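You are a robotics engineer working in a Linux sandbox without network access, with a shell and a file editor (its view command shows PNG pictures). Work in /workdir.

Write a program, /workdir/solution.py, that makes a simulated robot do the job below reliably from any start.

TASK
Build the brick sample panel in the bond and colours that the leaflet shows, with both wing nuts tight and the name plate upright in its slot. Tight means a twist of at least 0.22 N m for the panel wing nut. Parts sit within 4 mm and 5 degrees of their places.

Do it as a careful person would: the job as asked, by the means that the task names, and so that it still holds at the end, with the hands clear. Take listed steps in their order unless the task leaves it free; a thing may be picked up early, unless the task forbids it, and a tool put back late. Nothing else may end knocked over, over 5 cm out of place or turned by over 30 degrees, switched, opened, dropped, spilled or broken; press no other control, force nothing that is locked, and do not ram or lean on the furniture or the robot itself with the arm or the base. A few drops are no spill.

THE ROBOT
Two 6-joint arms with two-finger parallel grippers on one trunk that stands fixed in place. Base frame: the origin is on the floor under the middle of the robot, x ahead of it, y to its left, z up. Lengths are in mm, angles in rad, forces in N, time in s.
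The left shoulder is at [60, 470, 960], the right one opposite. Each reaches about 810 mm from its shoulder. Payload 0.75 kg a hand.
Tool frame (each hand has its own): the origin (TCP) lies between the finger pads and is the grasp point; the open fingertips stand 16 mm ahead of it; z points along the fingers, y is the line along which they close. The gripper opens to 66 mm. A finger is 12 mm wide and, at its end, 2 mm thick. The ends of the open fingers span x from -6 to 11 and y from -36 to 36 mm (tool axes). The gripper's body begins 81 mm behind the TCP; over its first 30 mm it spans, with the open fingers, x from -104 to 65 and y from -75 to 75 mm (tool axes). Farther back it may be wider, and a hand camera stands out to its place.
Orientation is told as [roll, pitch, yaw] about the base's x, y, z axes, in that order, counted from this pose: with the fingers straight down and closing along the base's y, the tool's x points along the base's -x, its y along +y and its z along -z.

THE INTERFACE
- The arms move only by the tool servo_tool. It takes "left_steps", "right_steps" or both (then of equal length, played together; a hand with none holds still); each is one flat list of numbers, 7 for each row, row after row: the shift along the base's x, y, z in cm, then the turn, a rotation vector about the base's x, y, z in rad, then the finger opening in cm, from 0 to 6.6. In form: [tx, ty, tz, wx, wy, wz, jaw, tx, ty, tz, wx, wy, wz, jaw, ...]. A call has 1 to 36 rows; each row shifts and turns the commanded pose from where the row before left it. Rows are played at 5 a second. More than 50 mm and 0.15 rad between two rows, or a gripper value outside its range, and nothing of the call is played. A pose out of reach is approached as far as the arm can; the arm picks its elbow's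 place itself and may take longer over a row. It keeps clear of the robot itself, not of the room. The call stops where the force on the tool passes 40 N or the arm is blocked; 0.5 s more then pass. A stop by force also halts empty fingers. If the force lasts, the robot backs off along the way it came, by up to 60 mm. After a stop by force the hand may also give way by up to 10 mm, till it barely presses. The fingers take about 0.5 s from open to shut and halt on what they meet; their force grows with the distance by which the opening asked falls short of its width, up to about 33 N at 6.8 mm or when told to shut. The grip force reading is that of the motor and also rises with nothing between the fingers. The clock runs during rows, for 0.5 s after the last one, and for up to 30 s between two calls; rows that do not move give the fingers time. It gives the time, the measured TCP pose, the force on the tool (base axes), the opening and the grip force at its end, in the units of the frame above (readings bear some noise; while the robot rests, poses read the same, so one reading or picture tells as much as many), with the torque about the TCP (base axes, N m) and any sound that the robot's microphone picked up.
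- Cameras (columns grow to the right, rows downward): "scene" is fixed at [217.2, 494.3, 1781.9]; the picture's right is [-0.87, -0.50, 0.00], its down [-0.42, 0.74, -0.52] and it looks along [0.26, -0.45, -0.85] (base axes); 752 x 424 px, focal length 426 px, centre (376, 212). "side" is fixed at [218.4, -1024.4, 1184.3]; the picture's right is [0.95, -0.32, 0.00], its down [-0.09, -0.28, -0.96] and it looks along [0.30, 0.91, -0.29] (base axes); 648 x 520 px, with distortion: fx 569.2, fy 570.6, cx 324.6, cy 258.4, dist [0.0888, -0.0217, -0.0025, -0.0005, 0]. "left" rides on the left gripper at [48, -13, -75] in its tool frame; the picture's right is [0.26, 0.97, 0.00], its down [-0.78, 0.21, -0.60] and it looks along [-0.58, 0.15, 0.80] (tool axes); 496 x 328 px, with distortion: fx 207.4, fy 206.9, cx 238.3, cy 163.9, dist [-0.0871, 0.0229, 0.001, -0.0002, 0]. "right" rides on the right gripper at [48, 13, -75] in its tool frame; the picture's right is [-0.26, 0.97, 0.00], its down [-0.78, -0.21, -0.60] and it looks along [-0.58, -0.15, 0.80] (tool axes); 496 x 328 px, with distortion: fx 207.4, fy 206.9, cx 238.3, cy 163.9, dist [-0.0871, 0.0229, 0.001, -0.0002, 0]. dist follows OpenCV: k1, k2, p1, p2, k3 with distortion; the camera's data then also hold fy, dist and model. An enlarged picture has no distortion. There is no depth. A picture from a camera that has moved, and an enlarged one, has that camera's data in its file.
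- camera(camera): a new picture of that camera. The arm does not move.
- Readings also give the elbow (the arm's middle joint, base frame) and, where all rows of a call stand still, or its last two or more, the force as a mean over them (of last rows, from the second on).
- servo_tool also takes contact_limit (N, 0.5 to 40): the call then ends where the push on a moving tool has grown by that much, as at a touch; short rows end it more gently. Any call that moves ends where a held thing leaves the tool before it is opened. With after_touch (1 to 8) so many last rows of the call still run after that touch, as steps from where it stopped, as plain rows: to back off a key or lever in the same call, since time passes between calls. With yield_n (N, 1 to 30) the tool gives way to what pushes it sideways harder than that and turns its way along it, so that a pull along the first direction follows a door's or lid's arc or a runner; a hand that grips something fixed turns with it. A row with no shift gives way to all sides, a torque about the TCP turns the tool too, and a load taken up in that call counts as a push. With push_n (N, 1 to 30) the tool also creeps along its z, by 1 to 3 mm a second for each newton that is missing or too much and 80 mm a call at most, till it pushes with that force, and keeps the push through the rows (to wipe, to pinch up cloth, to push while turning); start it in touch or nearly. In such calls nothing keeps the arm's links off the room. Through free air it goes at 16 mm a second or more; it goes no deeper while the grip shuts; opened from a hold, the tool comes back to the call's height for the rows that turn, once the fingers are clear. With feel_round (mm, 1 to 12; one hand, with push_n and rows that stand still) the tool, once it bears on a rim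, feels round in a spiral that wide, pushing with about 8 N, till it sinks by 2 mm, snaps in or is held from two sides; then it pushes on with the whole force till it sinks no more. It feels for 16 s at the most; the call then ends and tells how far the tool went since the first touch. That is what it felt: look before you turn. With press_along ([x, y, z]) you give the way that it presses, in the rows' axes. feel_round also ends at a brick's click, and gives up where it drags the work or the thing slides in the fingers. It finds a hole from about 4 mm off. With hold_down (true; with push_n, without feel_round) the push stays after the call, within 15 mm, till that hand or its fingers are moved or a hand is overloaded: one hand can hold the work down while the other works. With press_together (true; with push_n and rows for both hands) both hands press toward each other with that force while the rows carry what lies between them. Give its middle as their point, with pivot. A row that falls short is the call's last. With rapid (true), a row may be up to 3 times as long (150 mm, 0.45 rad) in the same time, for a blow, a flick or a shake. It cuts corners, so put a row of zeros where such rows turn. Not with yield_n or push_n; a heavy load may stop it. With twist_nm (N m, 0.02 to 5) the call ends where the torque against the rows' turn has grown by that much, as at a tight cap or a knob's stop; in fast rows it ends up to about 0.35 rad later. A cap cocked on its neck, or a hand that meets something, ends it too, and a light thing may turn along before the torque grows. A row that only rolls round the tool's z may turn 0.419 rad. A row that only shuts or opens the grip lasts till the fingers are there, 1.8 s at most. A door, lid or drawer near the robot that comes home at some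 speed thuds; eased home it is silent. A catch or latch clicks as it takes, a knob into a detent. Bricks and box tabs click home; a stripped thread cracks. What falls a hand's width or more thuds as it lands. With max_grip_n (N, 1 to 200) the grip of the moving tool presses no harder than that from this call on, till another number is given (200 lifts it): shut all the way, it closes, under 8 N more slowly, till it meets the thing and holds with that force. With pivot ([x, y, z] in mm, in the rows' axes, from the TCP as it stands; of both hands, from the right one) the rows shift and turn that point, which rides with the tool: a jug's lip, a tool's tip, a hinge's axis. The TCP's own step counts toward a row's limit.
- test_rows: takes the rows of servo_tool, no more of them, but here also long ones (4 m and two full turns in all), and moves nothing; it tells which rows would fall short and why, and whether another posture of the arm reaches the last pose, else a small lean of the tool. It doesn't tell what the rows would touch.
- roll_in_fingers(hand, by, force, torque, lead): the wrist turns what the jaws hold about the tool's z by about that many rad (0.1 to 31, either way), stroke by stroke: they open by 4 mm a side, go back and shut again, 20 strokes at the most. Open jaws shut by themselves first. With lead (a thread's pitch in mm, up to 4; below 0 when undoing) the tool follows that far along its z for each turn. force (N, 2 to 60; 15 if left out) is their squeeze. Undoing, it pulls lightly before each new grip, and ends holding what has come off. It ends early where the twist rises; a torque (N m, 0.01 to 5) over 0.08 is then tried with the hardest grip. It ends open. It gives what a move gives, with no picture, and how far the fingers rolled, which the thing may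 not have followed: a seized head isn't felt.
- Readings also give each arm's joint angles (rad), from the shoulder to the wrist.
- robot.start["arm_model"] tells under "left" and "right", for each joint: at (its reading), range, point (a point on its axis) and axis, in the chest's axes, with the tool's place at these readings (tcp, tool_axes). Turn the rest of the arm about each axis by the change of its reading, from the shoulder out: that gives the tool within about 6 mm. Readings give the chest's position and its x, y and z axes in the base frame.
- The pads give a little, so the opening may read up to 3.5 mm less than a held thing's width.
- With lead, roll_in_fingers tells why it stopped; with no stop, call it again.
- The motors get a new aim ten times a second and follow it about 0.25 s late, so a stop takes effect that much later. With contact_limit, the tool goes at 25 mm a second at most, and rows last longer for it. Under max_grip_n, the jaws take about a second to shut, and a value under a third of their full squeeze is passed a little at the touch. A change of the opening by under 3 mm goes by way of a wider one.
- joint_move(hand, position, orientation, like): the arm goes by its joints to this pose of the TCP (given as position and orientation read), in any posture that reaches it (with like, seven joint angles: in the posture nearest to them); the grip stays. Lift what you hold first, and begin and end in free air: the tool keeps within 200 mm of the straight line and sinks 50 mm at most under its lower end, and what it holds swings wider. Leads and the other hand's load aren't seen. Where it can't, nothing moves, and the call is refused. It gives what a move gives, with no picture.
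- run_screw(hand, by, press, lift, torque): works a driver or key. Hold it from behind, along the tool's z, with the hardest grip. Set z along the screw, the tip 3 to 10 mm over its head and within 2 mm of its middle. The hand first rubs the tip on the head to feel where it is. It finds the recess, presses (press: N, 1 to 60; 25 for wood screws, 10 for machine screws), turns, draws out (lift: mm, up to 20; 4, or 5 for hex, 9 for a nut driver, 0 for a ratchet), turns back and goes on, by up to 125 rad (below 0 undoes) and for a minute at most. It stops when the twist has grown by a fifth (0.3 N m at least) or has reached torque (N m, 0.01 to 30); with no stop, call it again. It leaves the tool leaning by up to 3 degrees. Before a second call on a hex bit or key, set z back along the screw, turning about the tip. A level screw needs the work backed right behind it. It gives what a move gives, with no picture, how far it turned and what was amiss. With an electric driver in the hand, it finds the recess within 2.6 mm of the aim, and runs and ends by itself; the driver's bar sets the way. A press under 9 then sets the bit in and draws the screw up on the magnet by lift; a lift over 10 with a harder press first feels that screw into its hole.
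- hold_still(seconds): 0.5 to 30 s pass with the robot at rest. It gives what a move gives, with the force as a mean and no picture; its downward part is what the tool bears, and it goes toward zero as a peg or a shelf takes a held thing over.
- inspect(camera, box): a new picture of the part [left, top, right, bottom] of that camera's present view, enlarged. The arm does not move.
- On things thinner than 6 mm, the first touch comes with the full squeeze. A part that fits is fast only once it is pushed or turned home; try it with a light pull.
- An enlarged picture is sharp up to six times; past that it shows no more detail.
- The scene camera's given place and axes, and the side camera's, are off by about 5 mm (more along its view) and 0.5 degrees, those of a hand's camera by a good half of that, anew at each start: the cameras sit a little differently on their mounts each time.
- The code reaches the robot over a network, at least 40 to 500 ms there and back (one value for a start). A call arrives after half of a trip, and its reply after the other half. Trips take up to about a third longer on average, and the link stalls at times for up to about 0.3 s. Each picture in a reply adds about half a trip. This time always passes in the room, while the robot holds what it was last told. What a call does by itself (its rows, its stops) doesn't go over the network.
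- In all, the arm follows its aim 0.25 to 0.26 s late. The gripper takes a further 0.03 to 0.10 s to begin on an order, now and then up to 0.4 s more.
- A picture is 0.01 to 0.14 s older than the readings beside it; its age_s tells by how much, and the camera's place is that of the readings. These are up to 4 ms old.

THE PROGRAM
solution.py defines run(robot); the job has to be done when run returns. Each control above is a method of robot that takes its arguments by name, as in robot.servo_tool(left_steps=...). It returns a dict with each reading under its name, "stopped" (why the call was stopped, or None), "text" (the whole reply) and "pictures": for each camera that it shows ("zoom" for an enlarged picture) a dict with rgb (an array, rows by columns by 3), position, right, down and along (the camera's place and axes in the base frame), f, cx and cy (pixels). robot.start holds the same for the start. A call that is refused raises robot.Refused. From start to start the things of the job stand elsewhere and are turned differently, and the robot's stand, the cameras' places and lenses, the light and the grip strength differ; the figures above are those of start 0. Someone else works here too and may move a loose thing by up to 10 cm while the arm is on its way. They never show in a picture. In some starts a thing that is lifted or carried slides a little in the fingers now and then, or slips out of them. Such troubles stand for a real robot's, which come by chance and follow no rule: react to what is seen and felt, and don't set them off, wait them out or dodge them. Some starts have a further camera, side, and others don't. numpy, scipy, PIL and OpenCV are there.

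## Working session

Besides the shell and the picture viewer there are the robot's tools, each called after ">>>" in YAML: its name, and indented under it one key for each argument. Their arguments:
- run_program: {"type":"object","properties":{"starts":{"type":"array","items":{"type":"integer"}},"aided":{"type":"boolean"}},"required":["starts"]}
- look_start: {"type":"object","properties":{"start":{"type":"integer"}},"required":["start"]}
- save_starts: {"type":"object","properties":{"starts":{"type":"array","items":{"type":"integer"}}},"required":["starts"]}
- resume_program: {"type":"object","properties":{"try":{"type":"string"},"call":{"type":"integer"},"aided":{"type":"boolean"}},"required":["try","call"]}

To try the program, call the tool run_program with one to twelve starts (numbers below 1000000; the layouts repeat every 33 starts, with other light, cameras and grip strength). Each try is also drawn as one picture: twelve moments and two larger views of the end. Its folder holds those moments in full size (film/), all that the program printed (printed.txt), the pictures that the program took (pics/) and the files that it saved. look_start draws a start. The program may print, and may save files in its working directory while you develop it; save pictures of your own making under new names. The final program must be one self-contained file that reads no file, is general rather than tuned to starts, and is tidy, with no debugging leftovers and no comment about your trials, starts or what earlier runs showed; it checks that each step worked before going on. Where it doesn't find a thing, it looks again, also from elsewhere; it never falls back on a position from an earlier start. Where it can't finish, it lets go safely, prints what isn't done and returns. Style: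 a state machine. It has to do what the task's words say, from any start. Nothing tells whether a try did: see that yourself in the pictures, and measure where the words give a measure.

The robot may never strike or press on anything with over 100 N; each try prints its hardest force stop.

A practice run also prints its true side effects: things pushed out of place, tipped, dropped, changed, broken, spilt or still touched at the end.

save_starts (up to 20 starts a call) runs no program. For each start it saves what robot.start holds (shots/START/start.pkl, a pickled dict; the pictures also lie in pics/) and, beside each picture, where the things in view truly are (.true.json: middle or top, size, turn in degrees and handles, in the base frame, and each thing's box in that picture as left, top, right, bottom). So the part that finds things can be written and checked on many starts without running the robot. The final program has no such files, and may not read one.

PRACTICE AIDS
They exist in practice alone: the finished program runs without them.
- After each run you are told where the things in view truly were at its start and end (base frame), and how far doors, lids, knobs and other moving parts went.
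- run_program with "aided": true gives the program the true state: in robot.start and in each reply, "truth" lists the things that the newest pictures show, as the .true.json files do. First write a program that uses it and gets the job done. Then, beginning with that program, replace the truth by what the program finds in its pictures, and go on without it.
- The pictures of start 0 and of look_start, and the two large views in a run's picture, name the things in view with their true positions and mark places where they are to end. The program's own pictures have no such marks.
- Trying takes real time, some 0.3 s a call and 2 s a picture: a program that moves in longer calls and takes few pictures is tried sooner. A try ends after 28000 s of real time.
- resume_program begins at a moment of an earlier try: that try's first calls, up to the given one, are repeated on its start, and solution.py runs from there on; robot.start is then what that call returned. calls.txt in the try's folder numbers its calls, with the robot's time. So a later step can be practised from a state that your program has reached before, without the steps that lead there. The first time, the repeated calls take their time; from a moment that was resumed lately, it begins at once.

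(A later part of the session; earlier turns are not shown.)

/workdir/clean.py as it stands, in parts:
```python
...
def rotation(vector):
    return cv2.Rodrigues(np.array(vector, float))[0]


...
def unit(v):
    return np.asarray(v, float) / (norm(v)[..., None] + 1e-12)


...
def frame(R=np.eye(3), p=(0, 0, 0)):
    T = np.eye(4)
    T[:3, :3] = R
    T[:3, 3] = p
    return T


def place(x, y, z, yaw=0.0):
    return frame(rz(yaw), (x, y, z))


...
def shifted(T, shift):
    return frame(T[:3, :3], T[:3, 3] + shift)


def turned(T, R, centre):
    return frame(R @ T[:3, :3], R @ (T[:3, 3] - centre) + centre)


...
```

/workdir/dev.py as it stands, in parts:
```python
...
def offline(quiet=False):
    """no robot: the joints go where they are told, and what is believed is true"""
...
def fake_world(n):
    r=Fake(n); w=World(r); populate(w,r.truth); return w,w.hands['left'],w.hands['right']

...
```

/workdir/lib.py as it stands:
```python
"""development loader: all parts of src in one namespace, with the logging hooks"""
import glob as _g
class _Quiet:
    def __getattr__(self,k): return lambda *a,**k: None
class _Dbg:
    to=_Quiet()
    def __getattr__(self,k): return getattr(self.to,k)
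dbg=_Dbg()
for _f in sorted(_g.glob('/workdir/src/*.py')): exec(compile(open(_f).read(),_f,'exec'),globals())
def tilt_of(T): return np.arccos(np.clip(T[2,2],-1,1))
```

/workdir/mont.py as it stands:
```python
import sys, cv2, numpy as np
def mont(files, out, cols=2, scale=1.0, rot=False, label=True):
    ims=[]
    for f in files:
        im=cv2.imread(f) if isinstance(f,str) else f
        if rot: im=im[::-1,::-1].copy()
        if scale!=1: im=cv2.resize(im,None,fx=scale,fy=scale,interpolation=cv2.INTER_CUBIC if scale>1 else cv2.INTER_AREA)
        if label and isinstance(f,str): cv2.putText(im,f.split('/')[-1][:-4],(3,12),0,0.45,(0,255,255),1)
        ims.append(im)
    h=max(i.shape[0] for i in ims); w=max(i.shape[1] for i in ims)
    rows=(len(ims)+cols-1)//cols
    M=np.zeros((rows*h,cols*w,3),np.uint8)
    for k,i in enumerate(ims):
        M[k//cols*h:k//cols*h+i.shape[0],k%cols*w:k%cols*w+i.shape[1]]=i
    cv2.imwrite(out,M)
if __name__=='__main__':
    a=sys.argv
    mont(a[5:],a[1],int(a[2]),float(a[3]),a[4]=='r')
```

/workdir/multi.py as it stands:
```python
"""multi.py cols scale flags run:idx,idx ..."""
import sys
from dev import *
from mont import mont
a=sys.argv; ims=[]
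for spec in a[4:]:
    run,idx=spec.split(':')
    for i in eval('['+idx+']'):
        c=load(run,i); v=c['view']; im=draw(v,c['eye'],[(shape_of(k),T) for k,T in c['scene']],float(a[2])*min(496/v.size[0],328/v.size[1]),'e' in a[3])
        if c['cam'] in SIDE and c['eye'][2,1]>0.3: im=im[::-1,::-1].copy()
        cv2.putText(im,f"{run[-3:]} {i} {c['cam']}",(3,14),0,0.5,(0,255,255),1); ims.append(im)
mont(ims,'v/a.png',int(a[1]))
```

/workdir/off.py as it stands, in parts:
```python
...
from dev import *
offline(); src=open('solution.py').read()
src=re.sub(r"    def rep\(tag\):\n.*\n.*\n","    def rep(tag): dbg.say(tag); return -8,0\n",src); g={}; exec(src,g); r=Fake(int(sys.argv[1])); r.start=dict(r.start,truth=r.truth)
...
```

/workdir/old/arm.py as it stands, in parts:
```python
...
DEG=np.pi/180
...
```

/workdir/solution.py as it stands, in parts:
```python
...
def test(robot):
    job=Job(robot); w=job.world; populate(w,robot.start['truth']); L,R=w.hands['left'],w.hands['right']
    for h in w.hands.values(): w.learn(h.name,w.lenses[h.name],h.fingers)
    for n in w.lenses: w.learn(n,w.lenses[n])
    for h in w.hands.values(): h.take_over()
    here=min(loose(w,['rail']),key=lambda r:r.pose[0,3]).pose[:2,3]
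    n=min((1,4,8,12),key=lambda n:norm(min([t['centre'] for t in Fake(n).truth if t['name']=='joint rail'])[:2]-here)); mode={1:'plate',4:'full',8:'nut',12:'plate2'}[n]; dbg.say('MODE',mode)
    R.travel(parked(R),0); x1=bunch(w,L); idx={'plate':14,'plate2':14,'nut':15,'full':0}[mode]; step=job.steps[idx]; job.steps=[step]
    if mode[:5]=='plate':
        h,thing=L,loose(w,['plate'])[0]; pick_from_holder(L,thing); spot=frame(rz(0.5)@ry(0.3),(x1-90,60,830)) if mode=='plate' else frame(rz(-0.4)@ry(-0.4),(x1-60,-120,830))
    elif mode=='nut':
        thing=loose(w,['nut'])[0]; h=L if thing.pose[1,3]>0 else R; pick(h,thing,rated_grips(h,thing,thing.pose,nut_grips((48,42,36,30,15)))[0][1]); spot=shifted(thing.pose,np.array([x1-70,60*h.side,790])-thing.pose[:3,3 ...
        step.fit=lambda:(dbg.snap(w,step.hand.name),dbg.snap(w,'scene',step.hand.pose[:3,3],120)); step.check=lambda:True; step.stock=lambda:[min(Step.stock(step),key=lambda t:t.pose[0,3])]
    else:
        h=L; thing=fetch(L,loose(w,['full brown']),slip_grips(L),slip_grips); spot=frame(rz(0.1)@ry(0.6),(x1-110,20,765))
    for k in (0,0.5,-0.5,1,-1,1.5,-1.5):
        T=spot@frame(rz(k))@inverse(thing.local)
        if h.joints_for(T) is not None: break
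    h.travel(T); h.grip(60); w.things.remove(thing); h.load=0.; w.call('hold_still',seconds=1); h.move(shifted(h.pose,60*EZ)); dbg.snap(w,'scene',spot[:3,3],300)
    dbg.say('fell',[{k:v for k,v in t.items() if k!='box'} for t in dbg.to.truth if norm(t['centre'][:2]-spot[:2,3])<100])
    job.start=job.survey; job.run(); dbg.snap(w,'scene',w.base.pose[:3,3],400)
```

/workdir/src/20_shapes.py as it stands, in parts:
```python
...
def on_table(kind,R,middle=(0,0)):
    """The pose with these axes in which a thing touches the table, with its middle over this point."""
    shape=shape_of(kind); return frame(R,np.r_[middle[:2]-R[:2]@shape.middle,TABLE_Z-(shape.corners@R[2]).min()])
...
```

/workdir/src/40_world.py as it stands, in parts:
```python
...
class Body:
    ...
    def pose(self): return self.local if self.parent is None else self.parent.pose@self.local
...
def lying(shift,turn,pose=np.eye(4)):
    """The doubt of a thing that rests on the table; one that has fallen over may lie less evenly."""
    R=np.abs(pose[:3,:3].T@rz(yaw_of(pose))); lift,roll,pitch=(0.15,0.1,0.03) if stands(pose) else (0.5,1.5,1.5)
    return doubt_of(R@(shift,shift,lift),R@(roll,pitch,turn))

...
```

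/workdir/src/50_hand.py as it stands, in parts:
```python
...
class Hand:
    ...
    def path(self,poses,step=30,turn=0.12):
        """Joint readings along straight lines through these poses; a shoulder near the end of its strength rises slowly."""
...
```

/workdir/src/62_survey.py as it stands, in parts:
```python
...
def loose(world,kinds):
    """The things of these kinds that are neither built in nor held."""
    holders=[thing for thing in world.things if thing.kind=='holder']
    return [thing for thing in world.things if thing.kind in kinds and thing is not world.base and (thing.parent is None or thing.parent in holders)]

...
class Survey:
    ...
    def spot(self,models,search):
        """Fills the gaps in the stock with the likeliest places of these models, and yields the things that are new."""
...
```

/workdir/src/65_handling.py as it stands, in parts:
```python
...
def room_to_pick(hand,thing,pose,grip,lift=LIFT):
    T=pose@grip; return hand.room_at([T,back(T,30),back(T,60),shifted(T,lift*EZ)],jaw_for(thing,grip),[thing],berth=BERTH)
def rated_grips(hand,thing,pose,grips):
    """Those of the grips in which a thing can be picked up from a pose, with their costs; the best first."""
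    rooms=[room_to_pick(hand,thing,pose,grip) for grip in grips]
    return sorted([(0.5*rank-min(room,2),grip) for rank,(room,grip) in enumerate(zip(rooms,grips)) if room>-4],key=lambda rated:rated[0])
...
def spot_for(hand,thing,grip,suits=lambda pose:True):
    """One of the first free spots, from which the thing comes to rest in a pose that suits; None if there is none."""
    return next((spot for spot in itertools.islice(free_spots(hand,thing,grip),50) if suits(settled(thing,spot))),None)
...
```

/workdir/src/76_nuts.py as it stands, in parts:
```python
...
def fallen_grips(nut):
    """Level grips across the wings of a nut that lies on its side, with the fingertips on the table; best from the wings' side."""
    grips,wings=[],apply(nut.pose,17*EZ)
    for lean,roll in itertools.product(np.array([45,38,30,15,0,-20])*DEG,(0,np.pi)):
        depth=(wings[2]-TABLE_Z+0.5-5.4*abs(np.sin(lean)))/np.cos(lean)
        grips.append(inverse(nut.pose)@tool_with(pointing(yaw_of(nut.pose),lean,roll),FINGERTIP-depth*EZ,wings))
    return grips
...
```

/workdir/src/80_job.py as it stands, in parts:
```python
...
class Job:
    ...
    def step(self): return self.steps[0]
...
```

View /workdir/runs/060_start111/film.png

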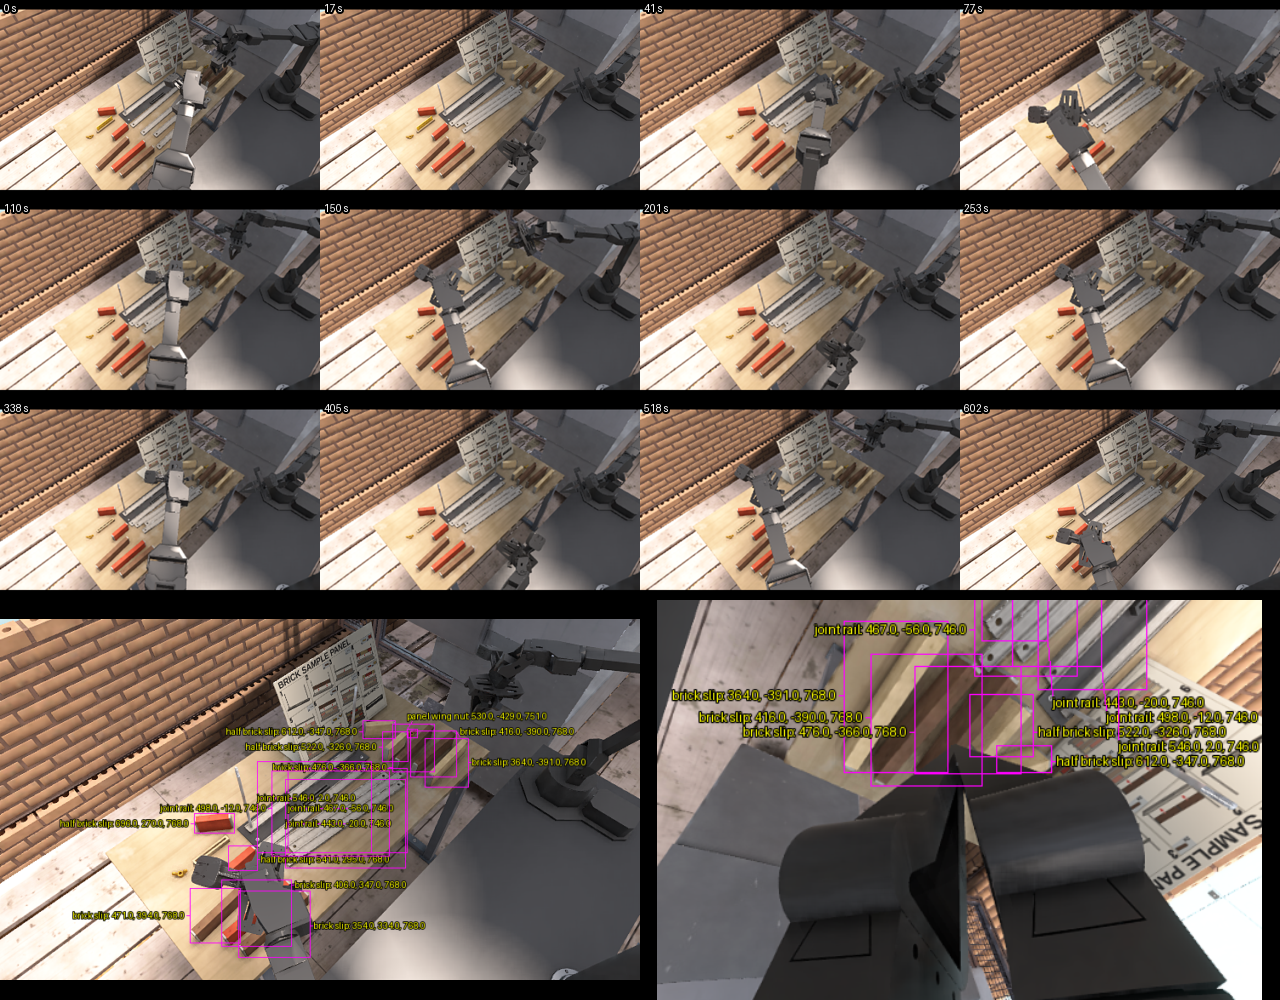

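```bash
cd /workdir; python3 - <<'E'
s=open('solution.py').read()
s=s.replace("min((1,4,8,12)","min((2,6,8,12)").replace("{1:'plate',4:'full',8:'nut',12:'plate2'}","{2:'plate',6:'full',8:'nut',12:'plate2'}")
s=s.replace("spot=frame(rz(0.5)@ry(0.3),(x1-90,60,830)) if mode=='plate' else frame(rz(-0.4)@ry(-0.4),(x1-60,-120,830))","spot=frame(rz(0.4)@ry(0.3),(x1-100,90,748)) if mode=='plate' else frame(rz(-0.4)@ry(-0.4),(x1-35,-90,748))")
s=s.replace("spot=shifted(thing.pose,np.array([x1-70,60*h.side,790])-thing.pose[:3,3])","spot=shifted(thing.pose,np.array([x1-50,60*h.side,760])-thing.pose[:3,3]); spot=turned(spot,rotation(-0.9*unit(np.cross(h.pose[:3,2],EZ))),spot[:3,3])")
s=s.replace("job.start=job.survey;","job.start=job.survey; step.troubles=4;")
open('solution.py','w').write(s)
E
```

```text
(no output)
```

>>> run_program:
  starts: [101,105,107,111]
  aided: true

```text
start 101: the program ran to its end; ended at 171 s after 89 calls; force stops 1, the hardest at 40 N; side effects: none; picture: runs/061_start101/film.png
truly, at the start (base frame, mm): brick slip middle [352.0, 398.0, 768.0], turned -87.0 degrees; brick slip middle [416.0, -374.0, 768.0], turned -92.0 degrees; joint rail middle [338.0, 28.0, 746.0], turned -91.0 degrees; half brick slip middle [525.0, 315.0, 768.0], turned -90.0 degrees; brick slip middle [338.0, -399.0, 768.0], turned -90.0 degrees; half brick slip middle [686.0, 216.0, 768.0], turned -94.0 degrees; joint rail middle [419.0, -7.0, 746.0], turned -91.0 degrees; brick slip middle [481.0, 333.0, 768.0], turned -91.0 degrees; brick slip middle [477.0, -387.0, 768.0], turned -93.0 degrees; joint rail middle [464.0, -10.0, 746.0], turned -90.0 degrees; half brick slip middle [538.0, -305.0, 768.0], turned -96.0 degrees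; brick slip middle [443.0, 384.0, 768.0], turned -91.0 degrees; half brick slip middle [600.0, -342.0, 768.0], turned -78.0 degrees; joint rail middle [536.0, 22.0, 746.0], turned -88.0 degrees; name plate middle [640.0, 325.0, 768.0], turned -90.0 degrees; panel wing nut middle [608.0, -483.0, 751.0], turned -102.0 degrees
truly, at the end (base frame, mm): brick slip middle [352.0, 398.0, 768.0], turned -87.0 degrees; brick slip middle [416.0, -374.0, 768.0], turned -92.0 degrees; joint rail middle [448.0, 24.0, 746.0], turned -92.0 degrees; half brick slip middle [525.0, 315.0, 768.0], turned -90.0 degrees; brick slip middle [338.0, -399.0, 768.0], turned -90.0 degrees; half brick slip middle [686.0, 216.0, 768.0], turned -94.0 degrees; joint rail middle [473.0, -11.0, 746.0], turned -92.0 degrees; brick slip middle [481.0, 333.0, 768.0], turned -91.0 degrees; brick slip middle [477.0, -387.0, 768.0], turned -93.0 degrees; joint rail middle [500.0, -13.0, 746.0], turned -92.0 degrees; half brick slip middle [538.0, -305.0, 768.0], turned -96.0 degrees; brick slip middle [443.0, 384.0, 768.0], turned -91.0 degrees; half brick slip middle [600.0, -342.0, 768.0], turned -78.0 degrees; joint rail middle [539.0, 22.0, 746.0], turned -89.0 degrees; name plate middle [572.0, -12.0, 774.0], turned -90.0 degrees; panel wing nut middle [608.0, -483.0, 751.0], turned -102.0 degrees

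start 105: the program ran to its end; ended at 10 s after 6 calls; force stops 0; side effects: none; picture: runs/061_start105/film.png
truly, at the start (base frame, mm): brick slip middle [354.0, 350.0, 768.0], turned -92.0 degrees; brick slip middle [415.0, -368.0, 768.0], turned -89.0 degrees; joint rail middle [347.0, -78.0, 746.0], turned -87.0 degrees; half brick slip middle [541.0, 322.0, 768.0], turned -91.0 degrees; brick slip middle [364.0, -420.0, 768.0], turned -90.0 degrees; half brick slip middle [684.0, 206.0, 768.0], turned -75.0 degrees; joint rail middle [413.0, -14.0, 746.0], turned -91.0 degrees; brick slip middle [484.0, 402.0, 768.0], turned -89.0 degrees; brick slip middle [472.0, -391.0, 768.0], turned -91.0 degrees; joint rail middle [464.0, 5.0, 746.0], turned -89.0 degrees; half brick slip middle [518.0, -340.0, 768.0], turned -96.0 degrees; brick slip middle [439.0, 397.0, 768.0], turned -93.0 degrees; half brick slip middle [570.0, -308.0, 768.0], turned -82.0 degrees; joint rail middle [512.0, -42.0, 746.0], turned -90.0 degrees; name plate middle [640.0, 325.0, 768.0], turned -90.0 degrees; panel wing nut middle [523.0, -464.0, 751.0], turned -116.0 degrees
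truly, at the end (base frame, mm): brick slip middle [354.0, 350.0, 768.0], turned -92.0 degrees; brick slip middle [415.0, -368.0, 768.0], turned -89.0 degrees; joint rail middle [347.0, -78.0, 746.0], turned -87.0 degrees; half brick slip middle [541.0, 322.0, 768.0], turned -91.0 degrees; brick slip middle [364.0, -420.0, 768.0], turned -90.0 degrees; half brick slip middle [684.0, 206.0, 768.0], turned -75.0 degrees; joint rail middle [413.0, -14.0, 746.0], turned -91.0 degrees; brick slip middle [484.0, 402.0, 768.0], turned -89.0 degrees; brick slip middle [472.0, -391.0, 768.0], turned -91.0 degrees; joint rail middle [464.0, 5.0, 746.0], turned -89.0 degrees; half brick slip middle [518.0, -340.0, 768.0], turned -96.0 degrees; brick slip middle [439.0, 397.0, 768.0], turned -93.0 degrees; half brick slip middle [570.0, -308.0, 768.0], turned -82.0 degrees; joint rail middle [512.0, -42.0, 746.0], turned -90.0 degrees; name plate middle [640.0, 325.0, 768.0], turned -90.0 degrees; panel wing nut middle [523.0, -464.0, 751.0], turned -116.0 degrees

start 107: the program ran to its end; ended at 94 s after 47 calls; force stops 0; side effects: none; picture: runs/061_start107/film.png
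truly, at the start (base frame, mm): brick slip middle [359.0, 383.0, 768.0], turned -82.0 degrees; brick slip middle [407.0, -360.0, 768.0], turned -89.0 degrees; joint rail middle [344.0, 14.0, 746.0], turned -91.0 degrees; half brick slip middle [521.0, 305.0, 768.0], turned -90.0 degrees; brick slip middle [359.0, -379.0, 768.0], turned -93.0 degrees; half brick slip middle [711.0, 185.0, 768.0], turned -96.0 degrees; joint rail middle [404.0, -5.0, 746.0], turned -88.0 degrees; brick slip middle [478.0, 353.0, 768.0], turned -93.0 degrees; brick slip middle [458.0, -357.0, 768.0], turned -87.0 degrees; joint rail middle [462.0, 1.0, 746.0], turned -91.0 degrees; half brick slip middle [503.0, -320.0, 768.0], turned -88.0 degrees; brick slip middle [413.0, 341.0, 768.0], turned -92.0 degrees; half brick slip middle [601.0, -327.0, 768.0], turned -100.0 degrees; joint rail middle [513.0, -5.0, 746.0], turned -89.0 degrees; name plate middle [640.0, 325.0, 768.0], turned -90.0 degrees; panel wing nut middle [586.0, -452.0, 751.0], turned -51.0 degrees
truly, at the end (base frame, mm): brick slip middle [359.0, 383.0, 768.0], turned -82.0 degrees; brick slip middle [407.0, -360.0, 768.0], turned -89.0 degrees; joint rail middle [446.0, 8.0, 746.0], turned -91.0 degrees; half brick slip middle [521.0, 305.0, 768.0], turned -90.0 degrees; brick slip middle [359.0, -379.0, 768.0], turned -93.0 degrees; half brick slip middle [711.0, 185.0, 768.0], turned -96.0 degrees; joint rail middle [473.0, -11.0, 746.0], turned -91.0 degrees; brick slip middle [478.0, 353.0, 768.0], turned -93.0 degrees; brick slip middle [458.0, -357.0, 768.0], turned -87.0 degrees; joint rail middle [500.0, -2.0, 746.0], turned -91.0 degrees; half brick slip middle [503.0, -320.0, 768.0], turned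 -88.0 degrees; brick slip middle [413.0, 341.0, 768.0], turned -92.0 degrees; half brick slip middle [601.0, -327.0, 768.0], turned -100.0 degrees; joint rail middle [527.0, -6.0, 746.0], turned -91.0 degrees; name plate middle [640.0, 325.0, 768.0], turned -90.0 degrees; panel wing nut middle [409.0, -44.0, 747.0], turned -50.0 degrees
Trouble: no nut can be reached
Trouble: no nut can be reached
Trouble: no nut can be reached
Trouble: no nut can be reached
Not done: the right wing nut

start 111: the program ran to its end; ended at 186 s after 122 calls; force stops 0; side effects: none; picture: runs/061_start111/film.png
truly, at the start (base frame, mm): brick slip middle [354.0, 334.0, 768.0], turned -92.0 degrees; brick slip middle [416.0, -390.0, 768.0], turned -91.0 degrees; joint rail middle [347.0, -12.0, 746.0], turned -89.0 degrees; half brick slip middle [541.0, 295.0, 768.0], turned -88.0 degrees; brick slip middle [364.0, -391.0, 768.0], turned -88.0 degrees; half brick slip middle [696.0, 270.0, 768.0], turned -127.0 degrees; joint rail middle [401.0, -49.0, 746.0], turned -91.0 degrees; brick slip middle [471.0, 394.0, 768.0], turned -86.0 degrees; brick slip middle [474.0, -366.0, 768.0], turned -84.0 degrees; joint rail middle [459.0, -7.0, 746.0], turned -90.0 degrees; half brick slip middle [522.0, -326.0, 768.0], turned -88.0 degrees; brick slip middle [406.0, 347.0, 768.0], turned -91.0 degrees; half brick slip middle [612.0, -347.0, 768.0], turned -127.0 degrees; joint rail middle [540.0, 3.0, 746.0], turned -89.0 degrees; name plate middle [640.0, 325.0, 768.0], turned -90.0 degrees; panel wing nut middle [530.0, -429.0, 751.0], turned -105.0 degrees
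truly, at the end (base frame, mm): brick slip middle [354.0, 334.0, 768.0], turned -92.0 degrees; brick slip middle [416.0, -390.0, 768.0], turned -91.0 degrees; joint rail middle [443.0, -21.0, 746.0], turned -96.0 degrees; half brick slip middle [541.0, 295.0, 768.0], turned -88.0 degrees; brick slip middle [364.0, -391.0, 768.0], turned -88.0 degrees; half brick slip middle [696.0, 270.0, 768.0], turned -127.0 degrees; joint rail middle [467.0, -56.0, 746.0], turned -96.0 degrees; brick slip middle [471.0, 394.0, 768.0], turned -86.0 degrees; brick slip middle [476.0, -366.0, 768.0], turned -86.0 degrees; joint rail middle [499.0, -12.0, 746.0], turned -96.0 degrees; half brick slip middle [522.0, -326.0, 768.0], turned -88.0 degrees; brick slip middle [406.0, 347.0, 768.0], turned -91.0 degrees; half brick slip middle [612.0, -347.0, 768.0], turned -127.0 degrees; joint rail middle [546.0, 2.0, 746.0], turned -91.0 degrees; name plate middle [570.0, -11.0, 768.0], turned 90.0 degrees; panel wing nut middle [530.0, -429.0, 751.0], turned -105.0 degrees
Not done: the name plate
```

```bash
cd /workdir; grep -v " size " runs/061_start101/log.txt | sed -n '20,200p' | cut -c1-190; echo; grep -v " size " runs/061_start107/log.txt | sed -n '19,34p' | cut -c1-190
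```

```text
#25 42s fell [{'name': 'name plate', 'centre': [354.0, 92.0, 742.0], 'size': [100.0, 4.0, 46.0], 'yaw': -59.0, 'tilt': 90, 'foot_top_z': [740.0, 744.0]}]
#25 42s STATE survey the name plate
#31 50s look 10 scene q0.60 n1312 x3.1
#31 50s found plate [334.7 80.9 742.0] 31.4 15.56 1
#31 50s found nut [539.8 417.2 740.0] -1.9 4.89 1
#31 50s look 11 scene q0.67 n62 x0.1
#33 71s look 12 left q0.60 n345 x1.1 hand[-0.3 0.6 0.2][0.1 0.0 0.1]
#33 71s again plate [330.7 78.6 741.9] 31.45 5.42 1
#33 71s again nut [539.8 417.2 740.0] -1.7 9.41 2
#35 80s look 13 left q0.57 n516 x1.2 hand[1.1 0.3 0.2][0.1 -0.1 0.3]
#35 80s doubtful half buff [538.1 -304.9 740.0] 0.23
#35 80s again half buff [538.1 -304.8 740.0] -6.03 9.25 1
#35 80s again plate [330.8 78.1 741.9] 31.87 10.93 2
#37 95s look 14 right q0.57 n532 x0.8 hand[-0.1 0.0 -0.4][-0.2 0.0 -0.0]
#37 95s again half buff [538.1 -304.8 740.0] -6.03 14.49 2
#37 95s missing {} []
#37 95s STATE choose the name plate
#37 95s STATE fetch the name plate
#39 105s look 15 left q0.60 n185 x2.0 hand[-0.7 -0.2 0.5][-0.3 0.1 0.1]
#39 105s foot 175.02066 140.4968
#39 105s pick plate left [334.6 81.0 742.0] z [0.9 -0.3 -0.0] skew 0.0
#41 109s look 16 left q0.53 n484 x1.6 hand[-0.0 -0.3 0.1][-0.1 0.0 0.1]
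#41 109s located plate [8.8]
#41 109s confirm 0.88 yellow
#41 109s seen plate est [354.6 92.1 742.3] yaw 31.1 tilt 89.8 | true [354 92 742] 31.0 90
#43 111s look 17 left q0.49 n439 x0.8 hand[0.3 -0.6 0.6][-0.1 -0.1 0.0]
#46 115s miss [-0.1 0.3 1.6]
#47 116s TEXT ['stopped in row 1 (left hand): the force on the tool passed its limit at 40 N (the readings are from after the stop); the commanded pose is now the measured one']
#49 117s shut left [336.5 110.2 760.0] q [0.88 0.55 1.95 0.19 0.32 -0.32] F [-0.5 1.2 0.3] M [-0.03 -0.14 0.01] gap 46.2 1.0
#50 119s meeting [450.0 0.0 950.0] 0.0 [0.0 0.4 -0.9]
#54 129s look 18 left q0.47 n194 x2.8 hand[0.7 1.0 -0.2][0.1 -0.0 0.3] plate[0.3 -3.1 -0.1][-0.1 0.4 -0.7] m0.45
#55 129s look 19 right q0.53 n415 x1.7 hand[0.6 0.4 0.7][0.0 -0.0 -0.1] plate[-0.9 0.5 0.1][0.0 0.3 0.4] m0.53
#56 129s look 20 scene q0.53 n453 x3.6 plate[0.7 -0.0 0.1][-0.3 -1.2 0.4] m0.52
#56 129s shown plate est [451.5 -2.3 973.2] yaw 0.3 tilt 0.8 | true [451 -5 973] 1.0 1
#58 131s look 21 right q0.53 n418 x1.3 hand[0.8 -0.3 0.1][-0.0 -0.0 -0.1] plate[-0.3 -0.0 -0.1][0.1 0.2 0.1] m0.47
#63 137s miss [-0.1 0.8 -0.2]
#64 137s look 22 left q0.46 n209 x2.9 hand[0.3 0.2 0.1][-0.0 0.0 0.0] plate[0.1 0.1 0.3][-0.2 0.0 -0.1] m0.37
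#65 139s shut right [450.3 -40.1 994.1] q [0.72 0.61 0.95 0.35 1.30 2.29] F [-2.0 -1.6 1.1] M [0.10 0.04 -0.04] gap 2.9 33.2
#68 141s look 23 left q0.48 n236 x1.3 hand[0.3 0.4 0.5][-0.2 -0.0 0.1] plate[0.3 -1.0 0.1][-0.1 0.3 -1.0] m0.54
#69 141s look 24 right q0.52 n281 x1.2 hand[-0.2 1.1 0.8][0.1 -0.1 -0.0] plate[-0.3 0.4 -0.2][-0.1 -0.7 0.4] m0.57
#69 141s taken plate est [450.0 -3.0 971.1] yaw -0.3 tilt 0.8 | true [449 -6 971] 0.0 1
#69 141s STATE fit the name plate
#69 141s lean 14.0
#72 147s look 25 left q0.56 n324 x2.1 hand[-0.0 0.8 -0.5][-0.1 0.1 0.1] plate[1.7 -2.8 0.3][-0.7 -0.6 -0.3] m0.66
#73 147s look 26 right q0.55 n261 x1.2 hand[-1.5 0.6 -1.0][-0.1 0.3 0.0] plate[-1.7 1.4 0.9][0.1 0.2 0.5] m0.43
#73 147s hover plate est [569.2 -9.4 808.8] yaw 1.1 tilt 14.8 | true [569 -11 808] 1.0 14
#75 149s look 27 left q0.57 n305 x1.6 hand[0.2 0.1 0.4][-0.1 -0.0 0.0] plate[0.0 -0.5 -0.7][-0.1 -0.0 -0.1] m0.62
#76 149s look 28 right q0.53 n259 x1.2 hand[-0.1 0.2 -0.1][-0.0 -0.0 0.0] plate[-0.2 0.2 0.1][0.1 0.2 0.1] m0.42
#77 152s corner [-0.6 -1.8 5.4 105.1 -2.8 4.2]
#77 152s  right [562.5 -44.7 798.5] q [0.61 0.99 0.94 0.44 0.77 1.93] F [8.5 5.6 0.5] M [-0.09 0.05 0.05] gap 2.6 33.3
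#78 154s slid [-2.0 -4.0 -1.2 98.5 -1.4 6.1]
#78 154s  right [560.7 -51.5 799.8] q [0.60 0.96 1.00 0.47 0.74 1.89] F [7.5 5.9 -0.4] M [-0.05 0.05 0.10] gap 2.6 33.2
#79 156s level [-1.9 -2.2 -1.3 98.7 -1.4 -1.8]
#79 156s  right [561.0 -48.1 798.9] q [0.63 0.99 0.92 0.33 0.81 2.02] F [-5.2 -5.3 3.5] M [0.06 -0.17 -0.03] gap 2.6 33.3
#80 156s look 29 left q0.55 n288 x1.4 hand[0.1 0.1 -0.6][0.1 0.0 -0.0] plate[0.3 -0.3 0.0][-0.1 -0.4 -0.1] m0.66
#81 156s look 30 right q0.50 n259 x1.8 hand[-0.5 0.6 0.4][-0.0 -0.0 0.1] plate[-0.3 0.5 0.0][0.3 0.5 0.5] m0.50
#81 156s seen [-1.4 -2.5 -0.9 99.1 -1.2 -1.3]
#81 156s  plate est [566.0 -12.1 779.5] yaw 0.6 tilt 14.7 | true [565 -13 780] 0.0 14
#83 159s miss [-1.0 0.7 -0.3]
#84 161s STATE check the name plate
#85 161s look 31 left q0.47 n289 x2.5 hand[0.1 -0.1 -0.1][0.0 -0.0 -0.0]
#86 161s look 32 right q0.51 n342 x1.0 hand[-0.7 -0.1 -0.1][-0.1 0.2 0.1]
#86 161s fitted plate est [572.3 -9.6 770.1] yaw -0.1 tilt 1.8 | true [572 -12 774] 0.0 7
#86 161s rel [0.6 0.5 1.7] [-1.1 1.5 -0.1] 0.52
#86 161s MARK  real 181s
#86 161s STATE choose []
#86 161s STATE finish []
#89 171s snap 33 scene 

#24 37s fell [{'name': 'joint rail', 'centre': [446.0, 8.0, 746.0], 'size': [445.0, 27.0, 13.0], 'yaw': -91.0, 'tilt': 0, 'foot_top_z': [740.0, 753.0]}, {'name': 'joint rail', 'centre': [473
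#24 37s STATE survey the right wing nut
#28 42s look 10 scene q0.54 n1112 x2.9
#28 42s found nut [580.4 441.3 740.0] 26.72 10.23 1
#28 42s found nut [401.9 -52.4 752.5] -134.39 8.84 1
#28 42s look 11 scene q0.66 n73 x0.1
#30 56s look 12 left q0.45 n415 x1.2 hand[0.3 -0.8 -0.8][-0.0 0.2 0.1]
#30 56s again nut [401.6 -52.0 752.6] -135.84 15.51 2
#30 56s again nut [580.4 441.4 740.0] 26.72 10.24 1
#32 67s look 13 left q0.60 n342 x0.7 hand[-0.1 0.0 -0.3][0.2 0.1 -0.1]
#32 67s again nut [580.4 441.4 740.0] 26.72 16.19 2
#32 67s missing {} []
#32 67s STATE choose the right wing nut
#32 67s STATE fetch the right wing nut
#32 67s TROUBLE "/workdir/src/76_nuts.py", line 37, in fetch
    self.part=fetch(self.hand,[nearest],grips,lambda hand:nut_grips((30,15,45,0))+hub_grips() if stands(nearest.pose) else fallen_grips(nearest))
```

```bash
cd /workdir; grep -v " size " runs/061_start111/log.txt | sed -n '20,200p' | cut -c1-170 | grep -v "look .* hand\[[^a-z]*$"
```

```text
#24 40s fell [{'name': 'joint rail', 'centre': [443.0, -21.0, 746.0], 'size': [445.0, 27.0, 13.0], 'yaw': -96.0, 'tilt': 0, 'foot_top_z': [740.0, 753.0]}, {'name': 'joint
#24 40s STATE survey the name plate
#30 47s look 10 scene q0.58 n1300 x2.7
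#30 47s found plate [363.2 -77.5 742.0] -27.3 14.66 1
#30 47s found nut [641.4 425.5 740.0] -29.6 9.54 1
#30 47s look 11 scene q0.70 n69 x0.1
#32 66s again plate [358.8 -75.5 741.9] -27.28 8.25 1
#32 66s again nut [641.4 425.5 740.0] -29.59 12.25 2
#34 74s again plate [358.8 -75.4 742.0] -27.26 12.54 2
#34 74s missing {} []
#34 74s STATE choose the name plate
#34 74s STATE fetch the name plate
#36 79s foot 110.62441 138.8978
#39 86s RELOCATED 11 [15.4 15.1 9.3 8.6 9.3 9.0 8.5 8.2 8.0 7.3 7.2 22.5 4.5 6.4]
#39 86s located plate [8.1]
#39 86s confirm 0.81 yellow
#41 88s pick DRAW right [-30.0 0.0 0.0] 25.0
#42 90s drawn right [350.0 -81.8 766.5] q [0.97 0.57 1.89 -0.50 0.30 0.89] F [0.4 1.4 -2.6] M [0.07 -0.01 0.09] gap 0.1 22.9
#45 92s look 17 scene q0.44 n339 x2.2
#45 92s located plate [8.5 6.0]
#45 92s drawn plate est [347.3 -82.3 742.3] yaw 154.7 tilt 89.6 | true [347 -82 742] -25.0 90
#45 92s pick plate right [368.1 -92.1 742.1] z [0.9 -0.3 -0.0] skew 0.0
#47 95s located plate [9.1]
#47 95s confirm 0.91 yellow
#47 95s seen plate est [347.5 -82.1 742.4] yaw 154.7 tilt 89.6 | true [347 -82 742] -25.0 90
#51 100s miss [-1.0 -0.8 1.5]
#52 101s shut right [337.6 -106.0 759.1] q [0.86 0.55 1.95 0.34 0.31 -0.48] F [-2.3 -3.1 5.2] M [-0.05 0.06 0.04] gap 45.0 33.3
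#55 108s look 20 right q0.55 n179 x2.6 hand[-0.5 0.7 -0.1][0.1 -0.0 0.1] plate[0.1 -3.5 0.5][0.0 0.2 1.6] m0.69
#56 108s look 21 scene q0.48 n223 x1.1 plate[0.1 0.6 0.1][-0.1 0.1 0.0] m0.56
#56 108s to put plate est [367.2 -81.8 765.6] yaw 1.8 tilt 90.9 | true [368 -81 764] 2.0 91
#61 114s put plate est [370.9 -76.0 742.2] yaw 0.3 tilt 89.8 | true [371 -75 742] 0.0 90
#62 117s pick plate left [347.9 -76.2 742.1] z [0.9 -0.3 -0.0] skew 0.0
#64 121s located plate [8.9]
#64 121s confirm 0.89 yellow
#64 121s seen plate est [370.7 -76.2 742.4] yaw 0.4 tilt 89.6 | true [371 -75 742] 0.0 90
#68 126s miss [1.6 0.9 2.5]
#69 127s shut left [370.8 -49.0 759.4] q [0.98 0.97 1.07 0.21 0.83 -0.74] F [-3.0 5.6 3.5] M [0.06 -0.07 -0.01] gap 44.8 32.9
#70 129s meeting [450.0 0.0 950.0] 0.0 [0.0 0.4 -0.9]
#74 137s look 25 left q0.54 n181 x1.3 hand[0.6 0.2 1.0][-0.1 -0.2 0.1] plate[1.3 -2.2 1.1][-0.1 0.0 -0.4] m0.67
#75 137s look 26 right q0.47 n475 x1.6 hand[1.4 -0.1 -1.5][-0.1 -0.1 -0.2] plate[-0.7 0.3 0.1][0.1 0.1 0.2] m0.53
#76 137s look 27 scene q0.55 n784 x4.0 plate[0.9 0.3 0.5][-0.6 -0.8 0.2] m0.62
#76 137s shown plate est [450.6 -2.0 975.5] yaw 0.0 tilt 1.4 | true [450 -1 975] 0.0 1
#78 139s look 28 right q0.46 n479 x1.3 hand[0.9 -0.1 1.2][0.1 -0.2 -0.2] plate[-0.2 0.1 0.1][0.0 0.2 0.0] m0.45
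#83 145s miss [0.8 -0.3 1.4]
#84 145s look 29 left q0.54 n185 x1.2 hand[0.1 -0.2 -0.1][-0.0 0.0 -0.0] plate[-0.1 -0.2 -0.1][0.0 0.0 -0.1] m0.61
#85 147s shut right [449.3 -39.6 1000.7] q [0.71 0.60 0.94 0.36 1.31 2.27] F [7.5 5.7 0.6] M [-0.10 0.08 0.08] gap 2.8 33.4
#88 149s look 30 left q0.51 n224 x0.9 hand[0.2 0.1 0.8][-0.1 -0.2 0.1] plate[0.4 -0.2 -0.8][0.0 0.5 -0.5] m0.62
#89 149s look 31 right q0.47 n275 x1.7 hand[0.2 0.2 0.0][0.1 -0.0 -0.1] plate[-0.3 0.1 -0.1][-0.0 -0.2 0.2] m0.54
#89 149s taken plate est [449.7 -2.0 976.8] yaw 0.2 tilt 1.4 | true [449 -1 976] 0.0 1
#89 149s STATE fit the name plate
#89 149s lean 14.0
#92 155s look 32 left q0.60 n348 x2.1 hand[0.5 0.4 -0.3][-0.1 0.1 0.1] plate[2.1 0.3 0.7][0.0 -0.7 -0.4] m0.63
#93 155s look 33 right q0.52 n286 x1.2 hand[-0.7 -0.4 -0.6][-0.1 0.2 0.1] plate[-0.8 0.5 0.3][0.0 -0.0 0.2] m0.61
#93 155s hover plate est [572.8 -6.7 811.7] yaw 0.9 tilt 15.5 | true [573 -6 811] 1.0 15
#95 157s look 34 left q0.64 n309 x2.5 hand[0.4 -0.3 1.1][-0.1 -0.1 0.0] plate[0.5 -0.4 0.3][-0.1 -0.1 -0.1] m0.63
#96 157s look 35 right q0.51 n294 x0.9 hand[-0.2 -0.0 -0.3][0.0 0.1 -0.0] plate[-0.3 0.1 0.0][0.0 0.1 0.0] m0.56
#97 160s corner [-1.6 -3.4 5.3 105.0 -3.6 3.2]
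#97 160s  right [560.6 -48.0 801.0] q [0.60 0.98 0.95 0.46 0.77 1.90] F [9.6 5.6 -2.0] M [-0.03 0.01 0.05] gap 2.8 32.6
#98 161s slid [-2.6 -4.3 -1.7 98.0 -1.6 6.0]
#98 161s  right [559.5 -55.3 803.1] q [0.59 0.95 1.01 0.49 0.75 1.86] F [7.5 6.0 -1.2] M [0.00 0.03 0.07] gap 2.8 32.8
#99 163s level [-2.2 -1.9 -1.1 98.9 -3.7 -3.6]
#99 163s  right [560.2 -51.1 800.3] q [0.61 0.98 0.92 0.35 0.81 2.00] F [-3.9 -2.6 3.4] M [0.17 -0.14 -0.05] gap 2.8 32.9
#100 163s look 36 left q0.59 n286 x1.2 hand[-0.1 0.3 -0.9][0.1 0.1 0.0] plate[0.3 0.2 0.7][-0.4 -0.0 0.1] m0.55
#101 163s look 37 right q0.48 n298 x0.9 hand[0.2 -0.2 0.1][-0.1 -0.1 0.0] plate[0.4 -0.2 -0.3][0.0 0.2 0.0] m0.63
#101 163s seen [-1.6 -1.6 -1.0 99.0 -3.1 -3.6]
#101 163s  plate est [566.4 -11.7 777.3] yaw 0.1 tilt 14.0 | true [566 -11 777] 0.0 14
#103 167s miss [-1.7 1.1 -2.0]
#104 168s STATE check the name plate
#106 168s fitted plate est [569.2 -10.7 767.9] yaw 0.1 tilt 5.6 | true [570 -11 768] 0.0 8
#106 168s rel [-2.3 -0.9 -0.3] [0.3 -5.5 0.1] 0.71
#109 171s rel again [-2.0 -1.8 -0.5] [0.1 -6.1 0.1] 0.77
#109 171s STATE mend the name plate
#109 171s STATE check the name plate
#111 171s fitted plate est [569.6 -11.7 767.9] yaw 0.1 tilt 6.2 | true [570 -11 768] 0.0 8
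#111 171s rel [-2.0 -1.9 -0.5] [0.1 -6.1 0.0] 0.83
#114 174s rel again [-2.0 -2.0 -0.4] [0.1 -6.0 -0.0] 0.76
#114 174s STATE mend the name plate
#114 174s STATE check the name plate
#116 174s fitted plate est [569.6 -11.8 768.1] yaw -0.0 tilt 6.2 | true [570 -11 768] 0.0 8
#116 174s rel [-1.9 -2.0 -0.4] [0.1 -6.0 -0.0] 0.78
#119 177s rel again [-1.9 -1.9 -0.4] [0.0 -6.0 -0.0] 0.82
#119 177s STATE give_up the name plate
#119 177s STATE finish the name plate
#122 186s snap 50 scene 
```

```bash
cd /workdir; for f in runs/*/log.txt; do if grep -q "fitted plate" $f; then echo -n "$f: "; grep -B12 -m1 "fitted plate" $f | grep " seen \[\| miss \|fitted plate" | cut -d' ' -f3- | tr '\n' '|'; echo; fi; done | cut -c1-260; python3 multi.py 2 1.3 e 061_start101:31,32 061_start111:38,39
```

```text
runs/056_start103/log.txt: seen [-0.4 0.9 -1.8 98.2 -6.3 -7.0]|miss [1.4 -0.1 -1.0]|fitted plate est [621.5 -60.8 768.7] yaw -0.3 tilt 2.2 | true [623 -60 768] 0.0 4|
runs/056_start111/log.txt: seen [-1.2 -0.8 -2.1 97.9 -4.0 -4.1]|miss [-0.7 0.4 -0.7]|fitted plate est [572.9 -11.8 768.3] yaw -0.0 tilt 2.9 | true [574 -11 768] 0.0 5|
runs/056_start115/log.txt: seen [-2.3 -2.3 -1.3 98.7 -3.6 -3.2]|miss [-2.3 -0.3 0.4]|fitted plate est [568.7 -60.8 768.0] yaw -0.4 tilt 0.8 | true [572 -60 768] 0.0 0|
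runs/058_start135/log.txt: seen [-1.5 -1.4 -1.3 98.7 -4.1 -3.7]|miss [-0.3 0.4 -1.6]|fitted plate est [569.4 -6.6 768.5] yaw 0.4 tilt 0.2 | true [572 -11 768] 0.0 0|
runs/058_start142/log.txt: seen [-1.8 -1.0 -1.6 98.4 -3.7 -4.6]|miss [0.2 -0.4 -0.0]|fitted plate est [571.5 -13.9 768.2] yaw -0.4 tilt 0.2 | true [573 -11 768] 0.0 0|
runs/061_start101/log.txt: seen [-1.4 -2.5 -0.9 99.1 -1.2 -1.3]|miss [-1.0 0.7 -0.3]|fitted plate est [572.3 -9.6 770.1] yaw -0.1 tilt 1.8 | true [572 -12 774] 0.0 7|
runs/061_start111/log.txt: seen [-1.6 -1.6 -1.0 99.0 -3.1 -3.6]|miss [-1.7 1.1 -2.0]|fitted plate est [569.2 -10.7 767.9] yaw 0.1 tilt 5.6 | true [570 -11 768] 0.0 8|
```

View /workdir/v/a.png

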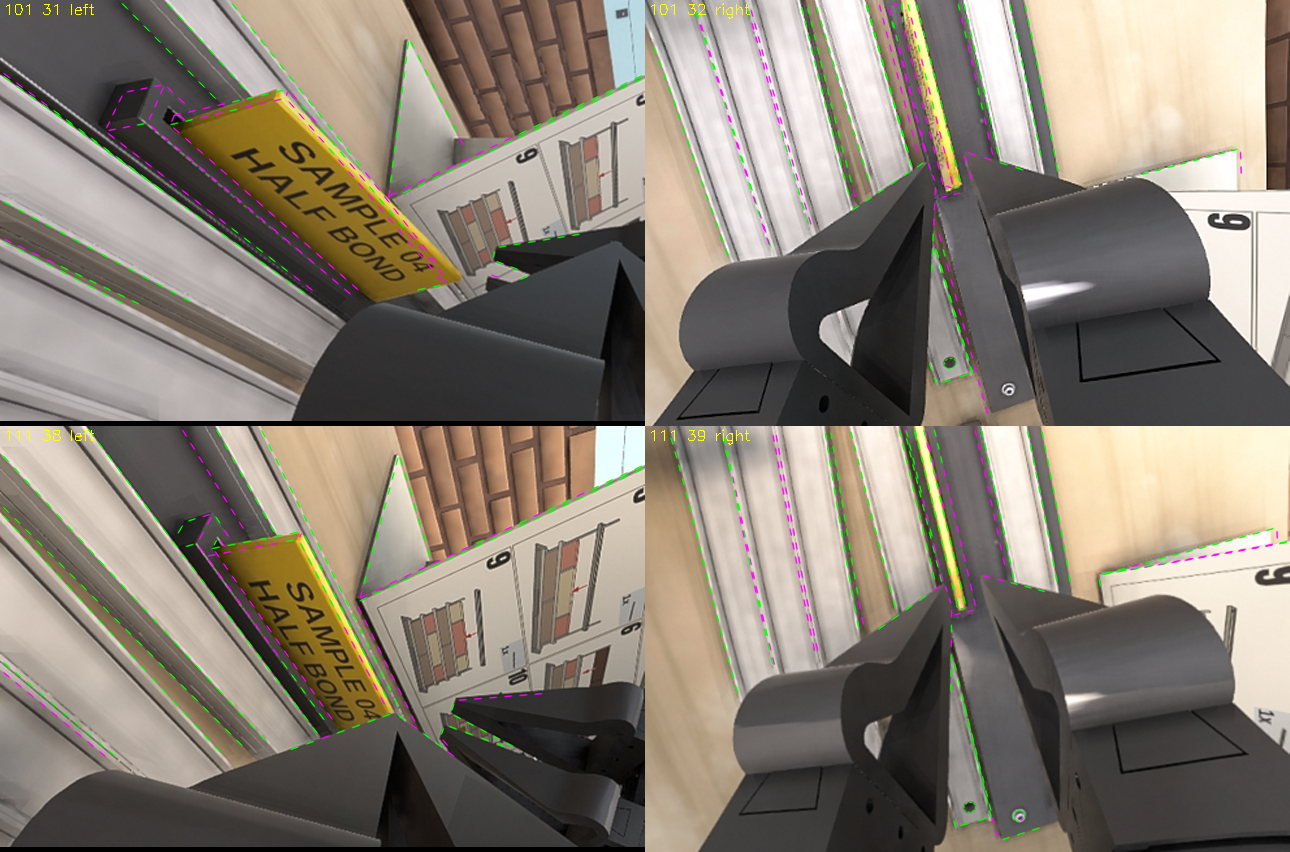

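```bash
cd /workdir; for f in runs/05[68]*/log.txt; do if grep -q "fitted plate" $f; then echo "$f: "; grep -A24 -m1 "STATE fit the name plate" $f | grep " lean \| corner \| slid \| level \|  plate est" | cut -d' ' -f3- | tr '\n' '|'; echo; fi; done | cut -c1-300
cat > /tmp/t.py <<'E'
import sys; sys.path.insert(0,'/workdir')
from dev import *
offline(True)
w,L,R=fake_world(8)
for r,x in zip(sorted(loose(w,['rail']),key=lambda r:r.pose[0,3]),(446,473,500,527)): r.put(place(x,0,740),lying(1,1),w.base)
nut=loose(w,['nut'])[0]; P=on_table('nut',rz(-135.8*DEG)@ry(NUT_FALLEN),np.array([409,-44.])); nut.put(P,lying(1,1,P))
for h in (L,R):
    print(h.name,[round(float(room_to_pick(h,nut,P,g)),1) for g in fallen_grips(nut)],[spot_for(h,nut,g) is not None for _,g in rated_grips(h,nut,P,fallen_grips(nut))])
E
python3 /tmp/t.py
```

```text
runs/056_start103/log.txt: 
lean 30.0|corner [-1.8 -5.4 5.2 105.0 -4.8 1.1]|slid [-2.8 -6.9 -2.8 97.0 -3.5 2.4]|level [-1.0 -0.1 -2.0 98.0 -5.4 -5.5]| plate est [611.4 -62.9 771.9] yaw -0.6 tilt 30.3 | true [611 -61 776] 1.0 29|
runs/056_start111/log.txt: 
lean 30.0|corner [-1.1 -5.3 6.6 106.3 -1.7 4.7]|slid [-2.2 -6.2 -1.7 98.0 -2.6 3.6]|level [-0.8 -0.2 -0.8 99.2 -2.4 -2.1]| plate est [561.1 -13.7 774.3] yaw -0.2 tilt 30.8 | true [561 -12 775] 1.0 31|
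runs/056_start115/log.txt: 
lean 26.0|corner [-3.3 -6.6 7.6 107.4 -2.8 3.4]|slid [-3.5 -7.3 -1.5 98.2 -1.4 5.2]|level [-3.0 -2.7 -1.2 98.8 -2.8 -2.8]| plate est [558.4 -62.8 775.7] yaw -0.3 tilt 26.5 | true [562 -61 776] 0.0 27|
runs/058_start135/log.txt: 
lean 28.0|corner [-1.1 -4.4 5.4 105.1 -2.9 3.6]|slid [-2.8 -6.9 -0.9 98.8 -2.6 3.9]|level [-1.1 -0.5 -1.8 98.2 -4.1 -4.0]| plate est [559.5 -8.0 775.3] yaw 0.2 tilt 28.1 | true [561 -11 776] 0.0 28|
runs/058_start142/log.txt: 
lean 28.0|corner [-1.1 -4.4 7.9 107.6 -1.2 5.7]|slid [-1.3 -5.1 -0.4 99.3 -2.3 4.3]|level [-1.5 -0.8 -0.9 99.1 -2.8 -2.6]| plate est [561.4 -14.5 774.2] yaw -0.6 tilt 29.1 | true [561 -11 775] 0.0 30|
left [-inf, -inf, -inf, -inf, -inf, -inf, -inf, -inf, -inf, -inf, -inf, -inf] []
right [-inf, -inf, -inf, -inf, -inf, -inf, -inf, -inf, -inf, -17.9, -inf, -16.8] []
```

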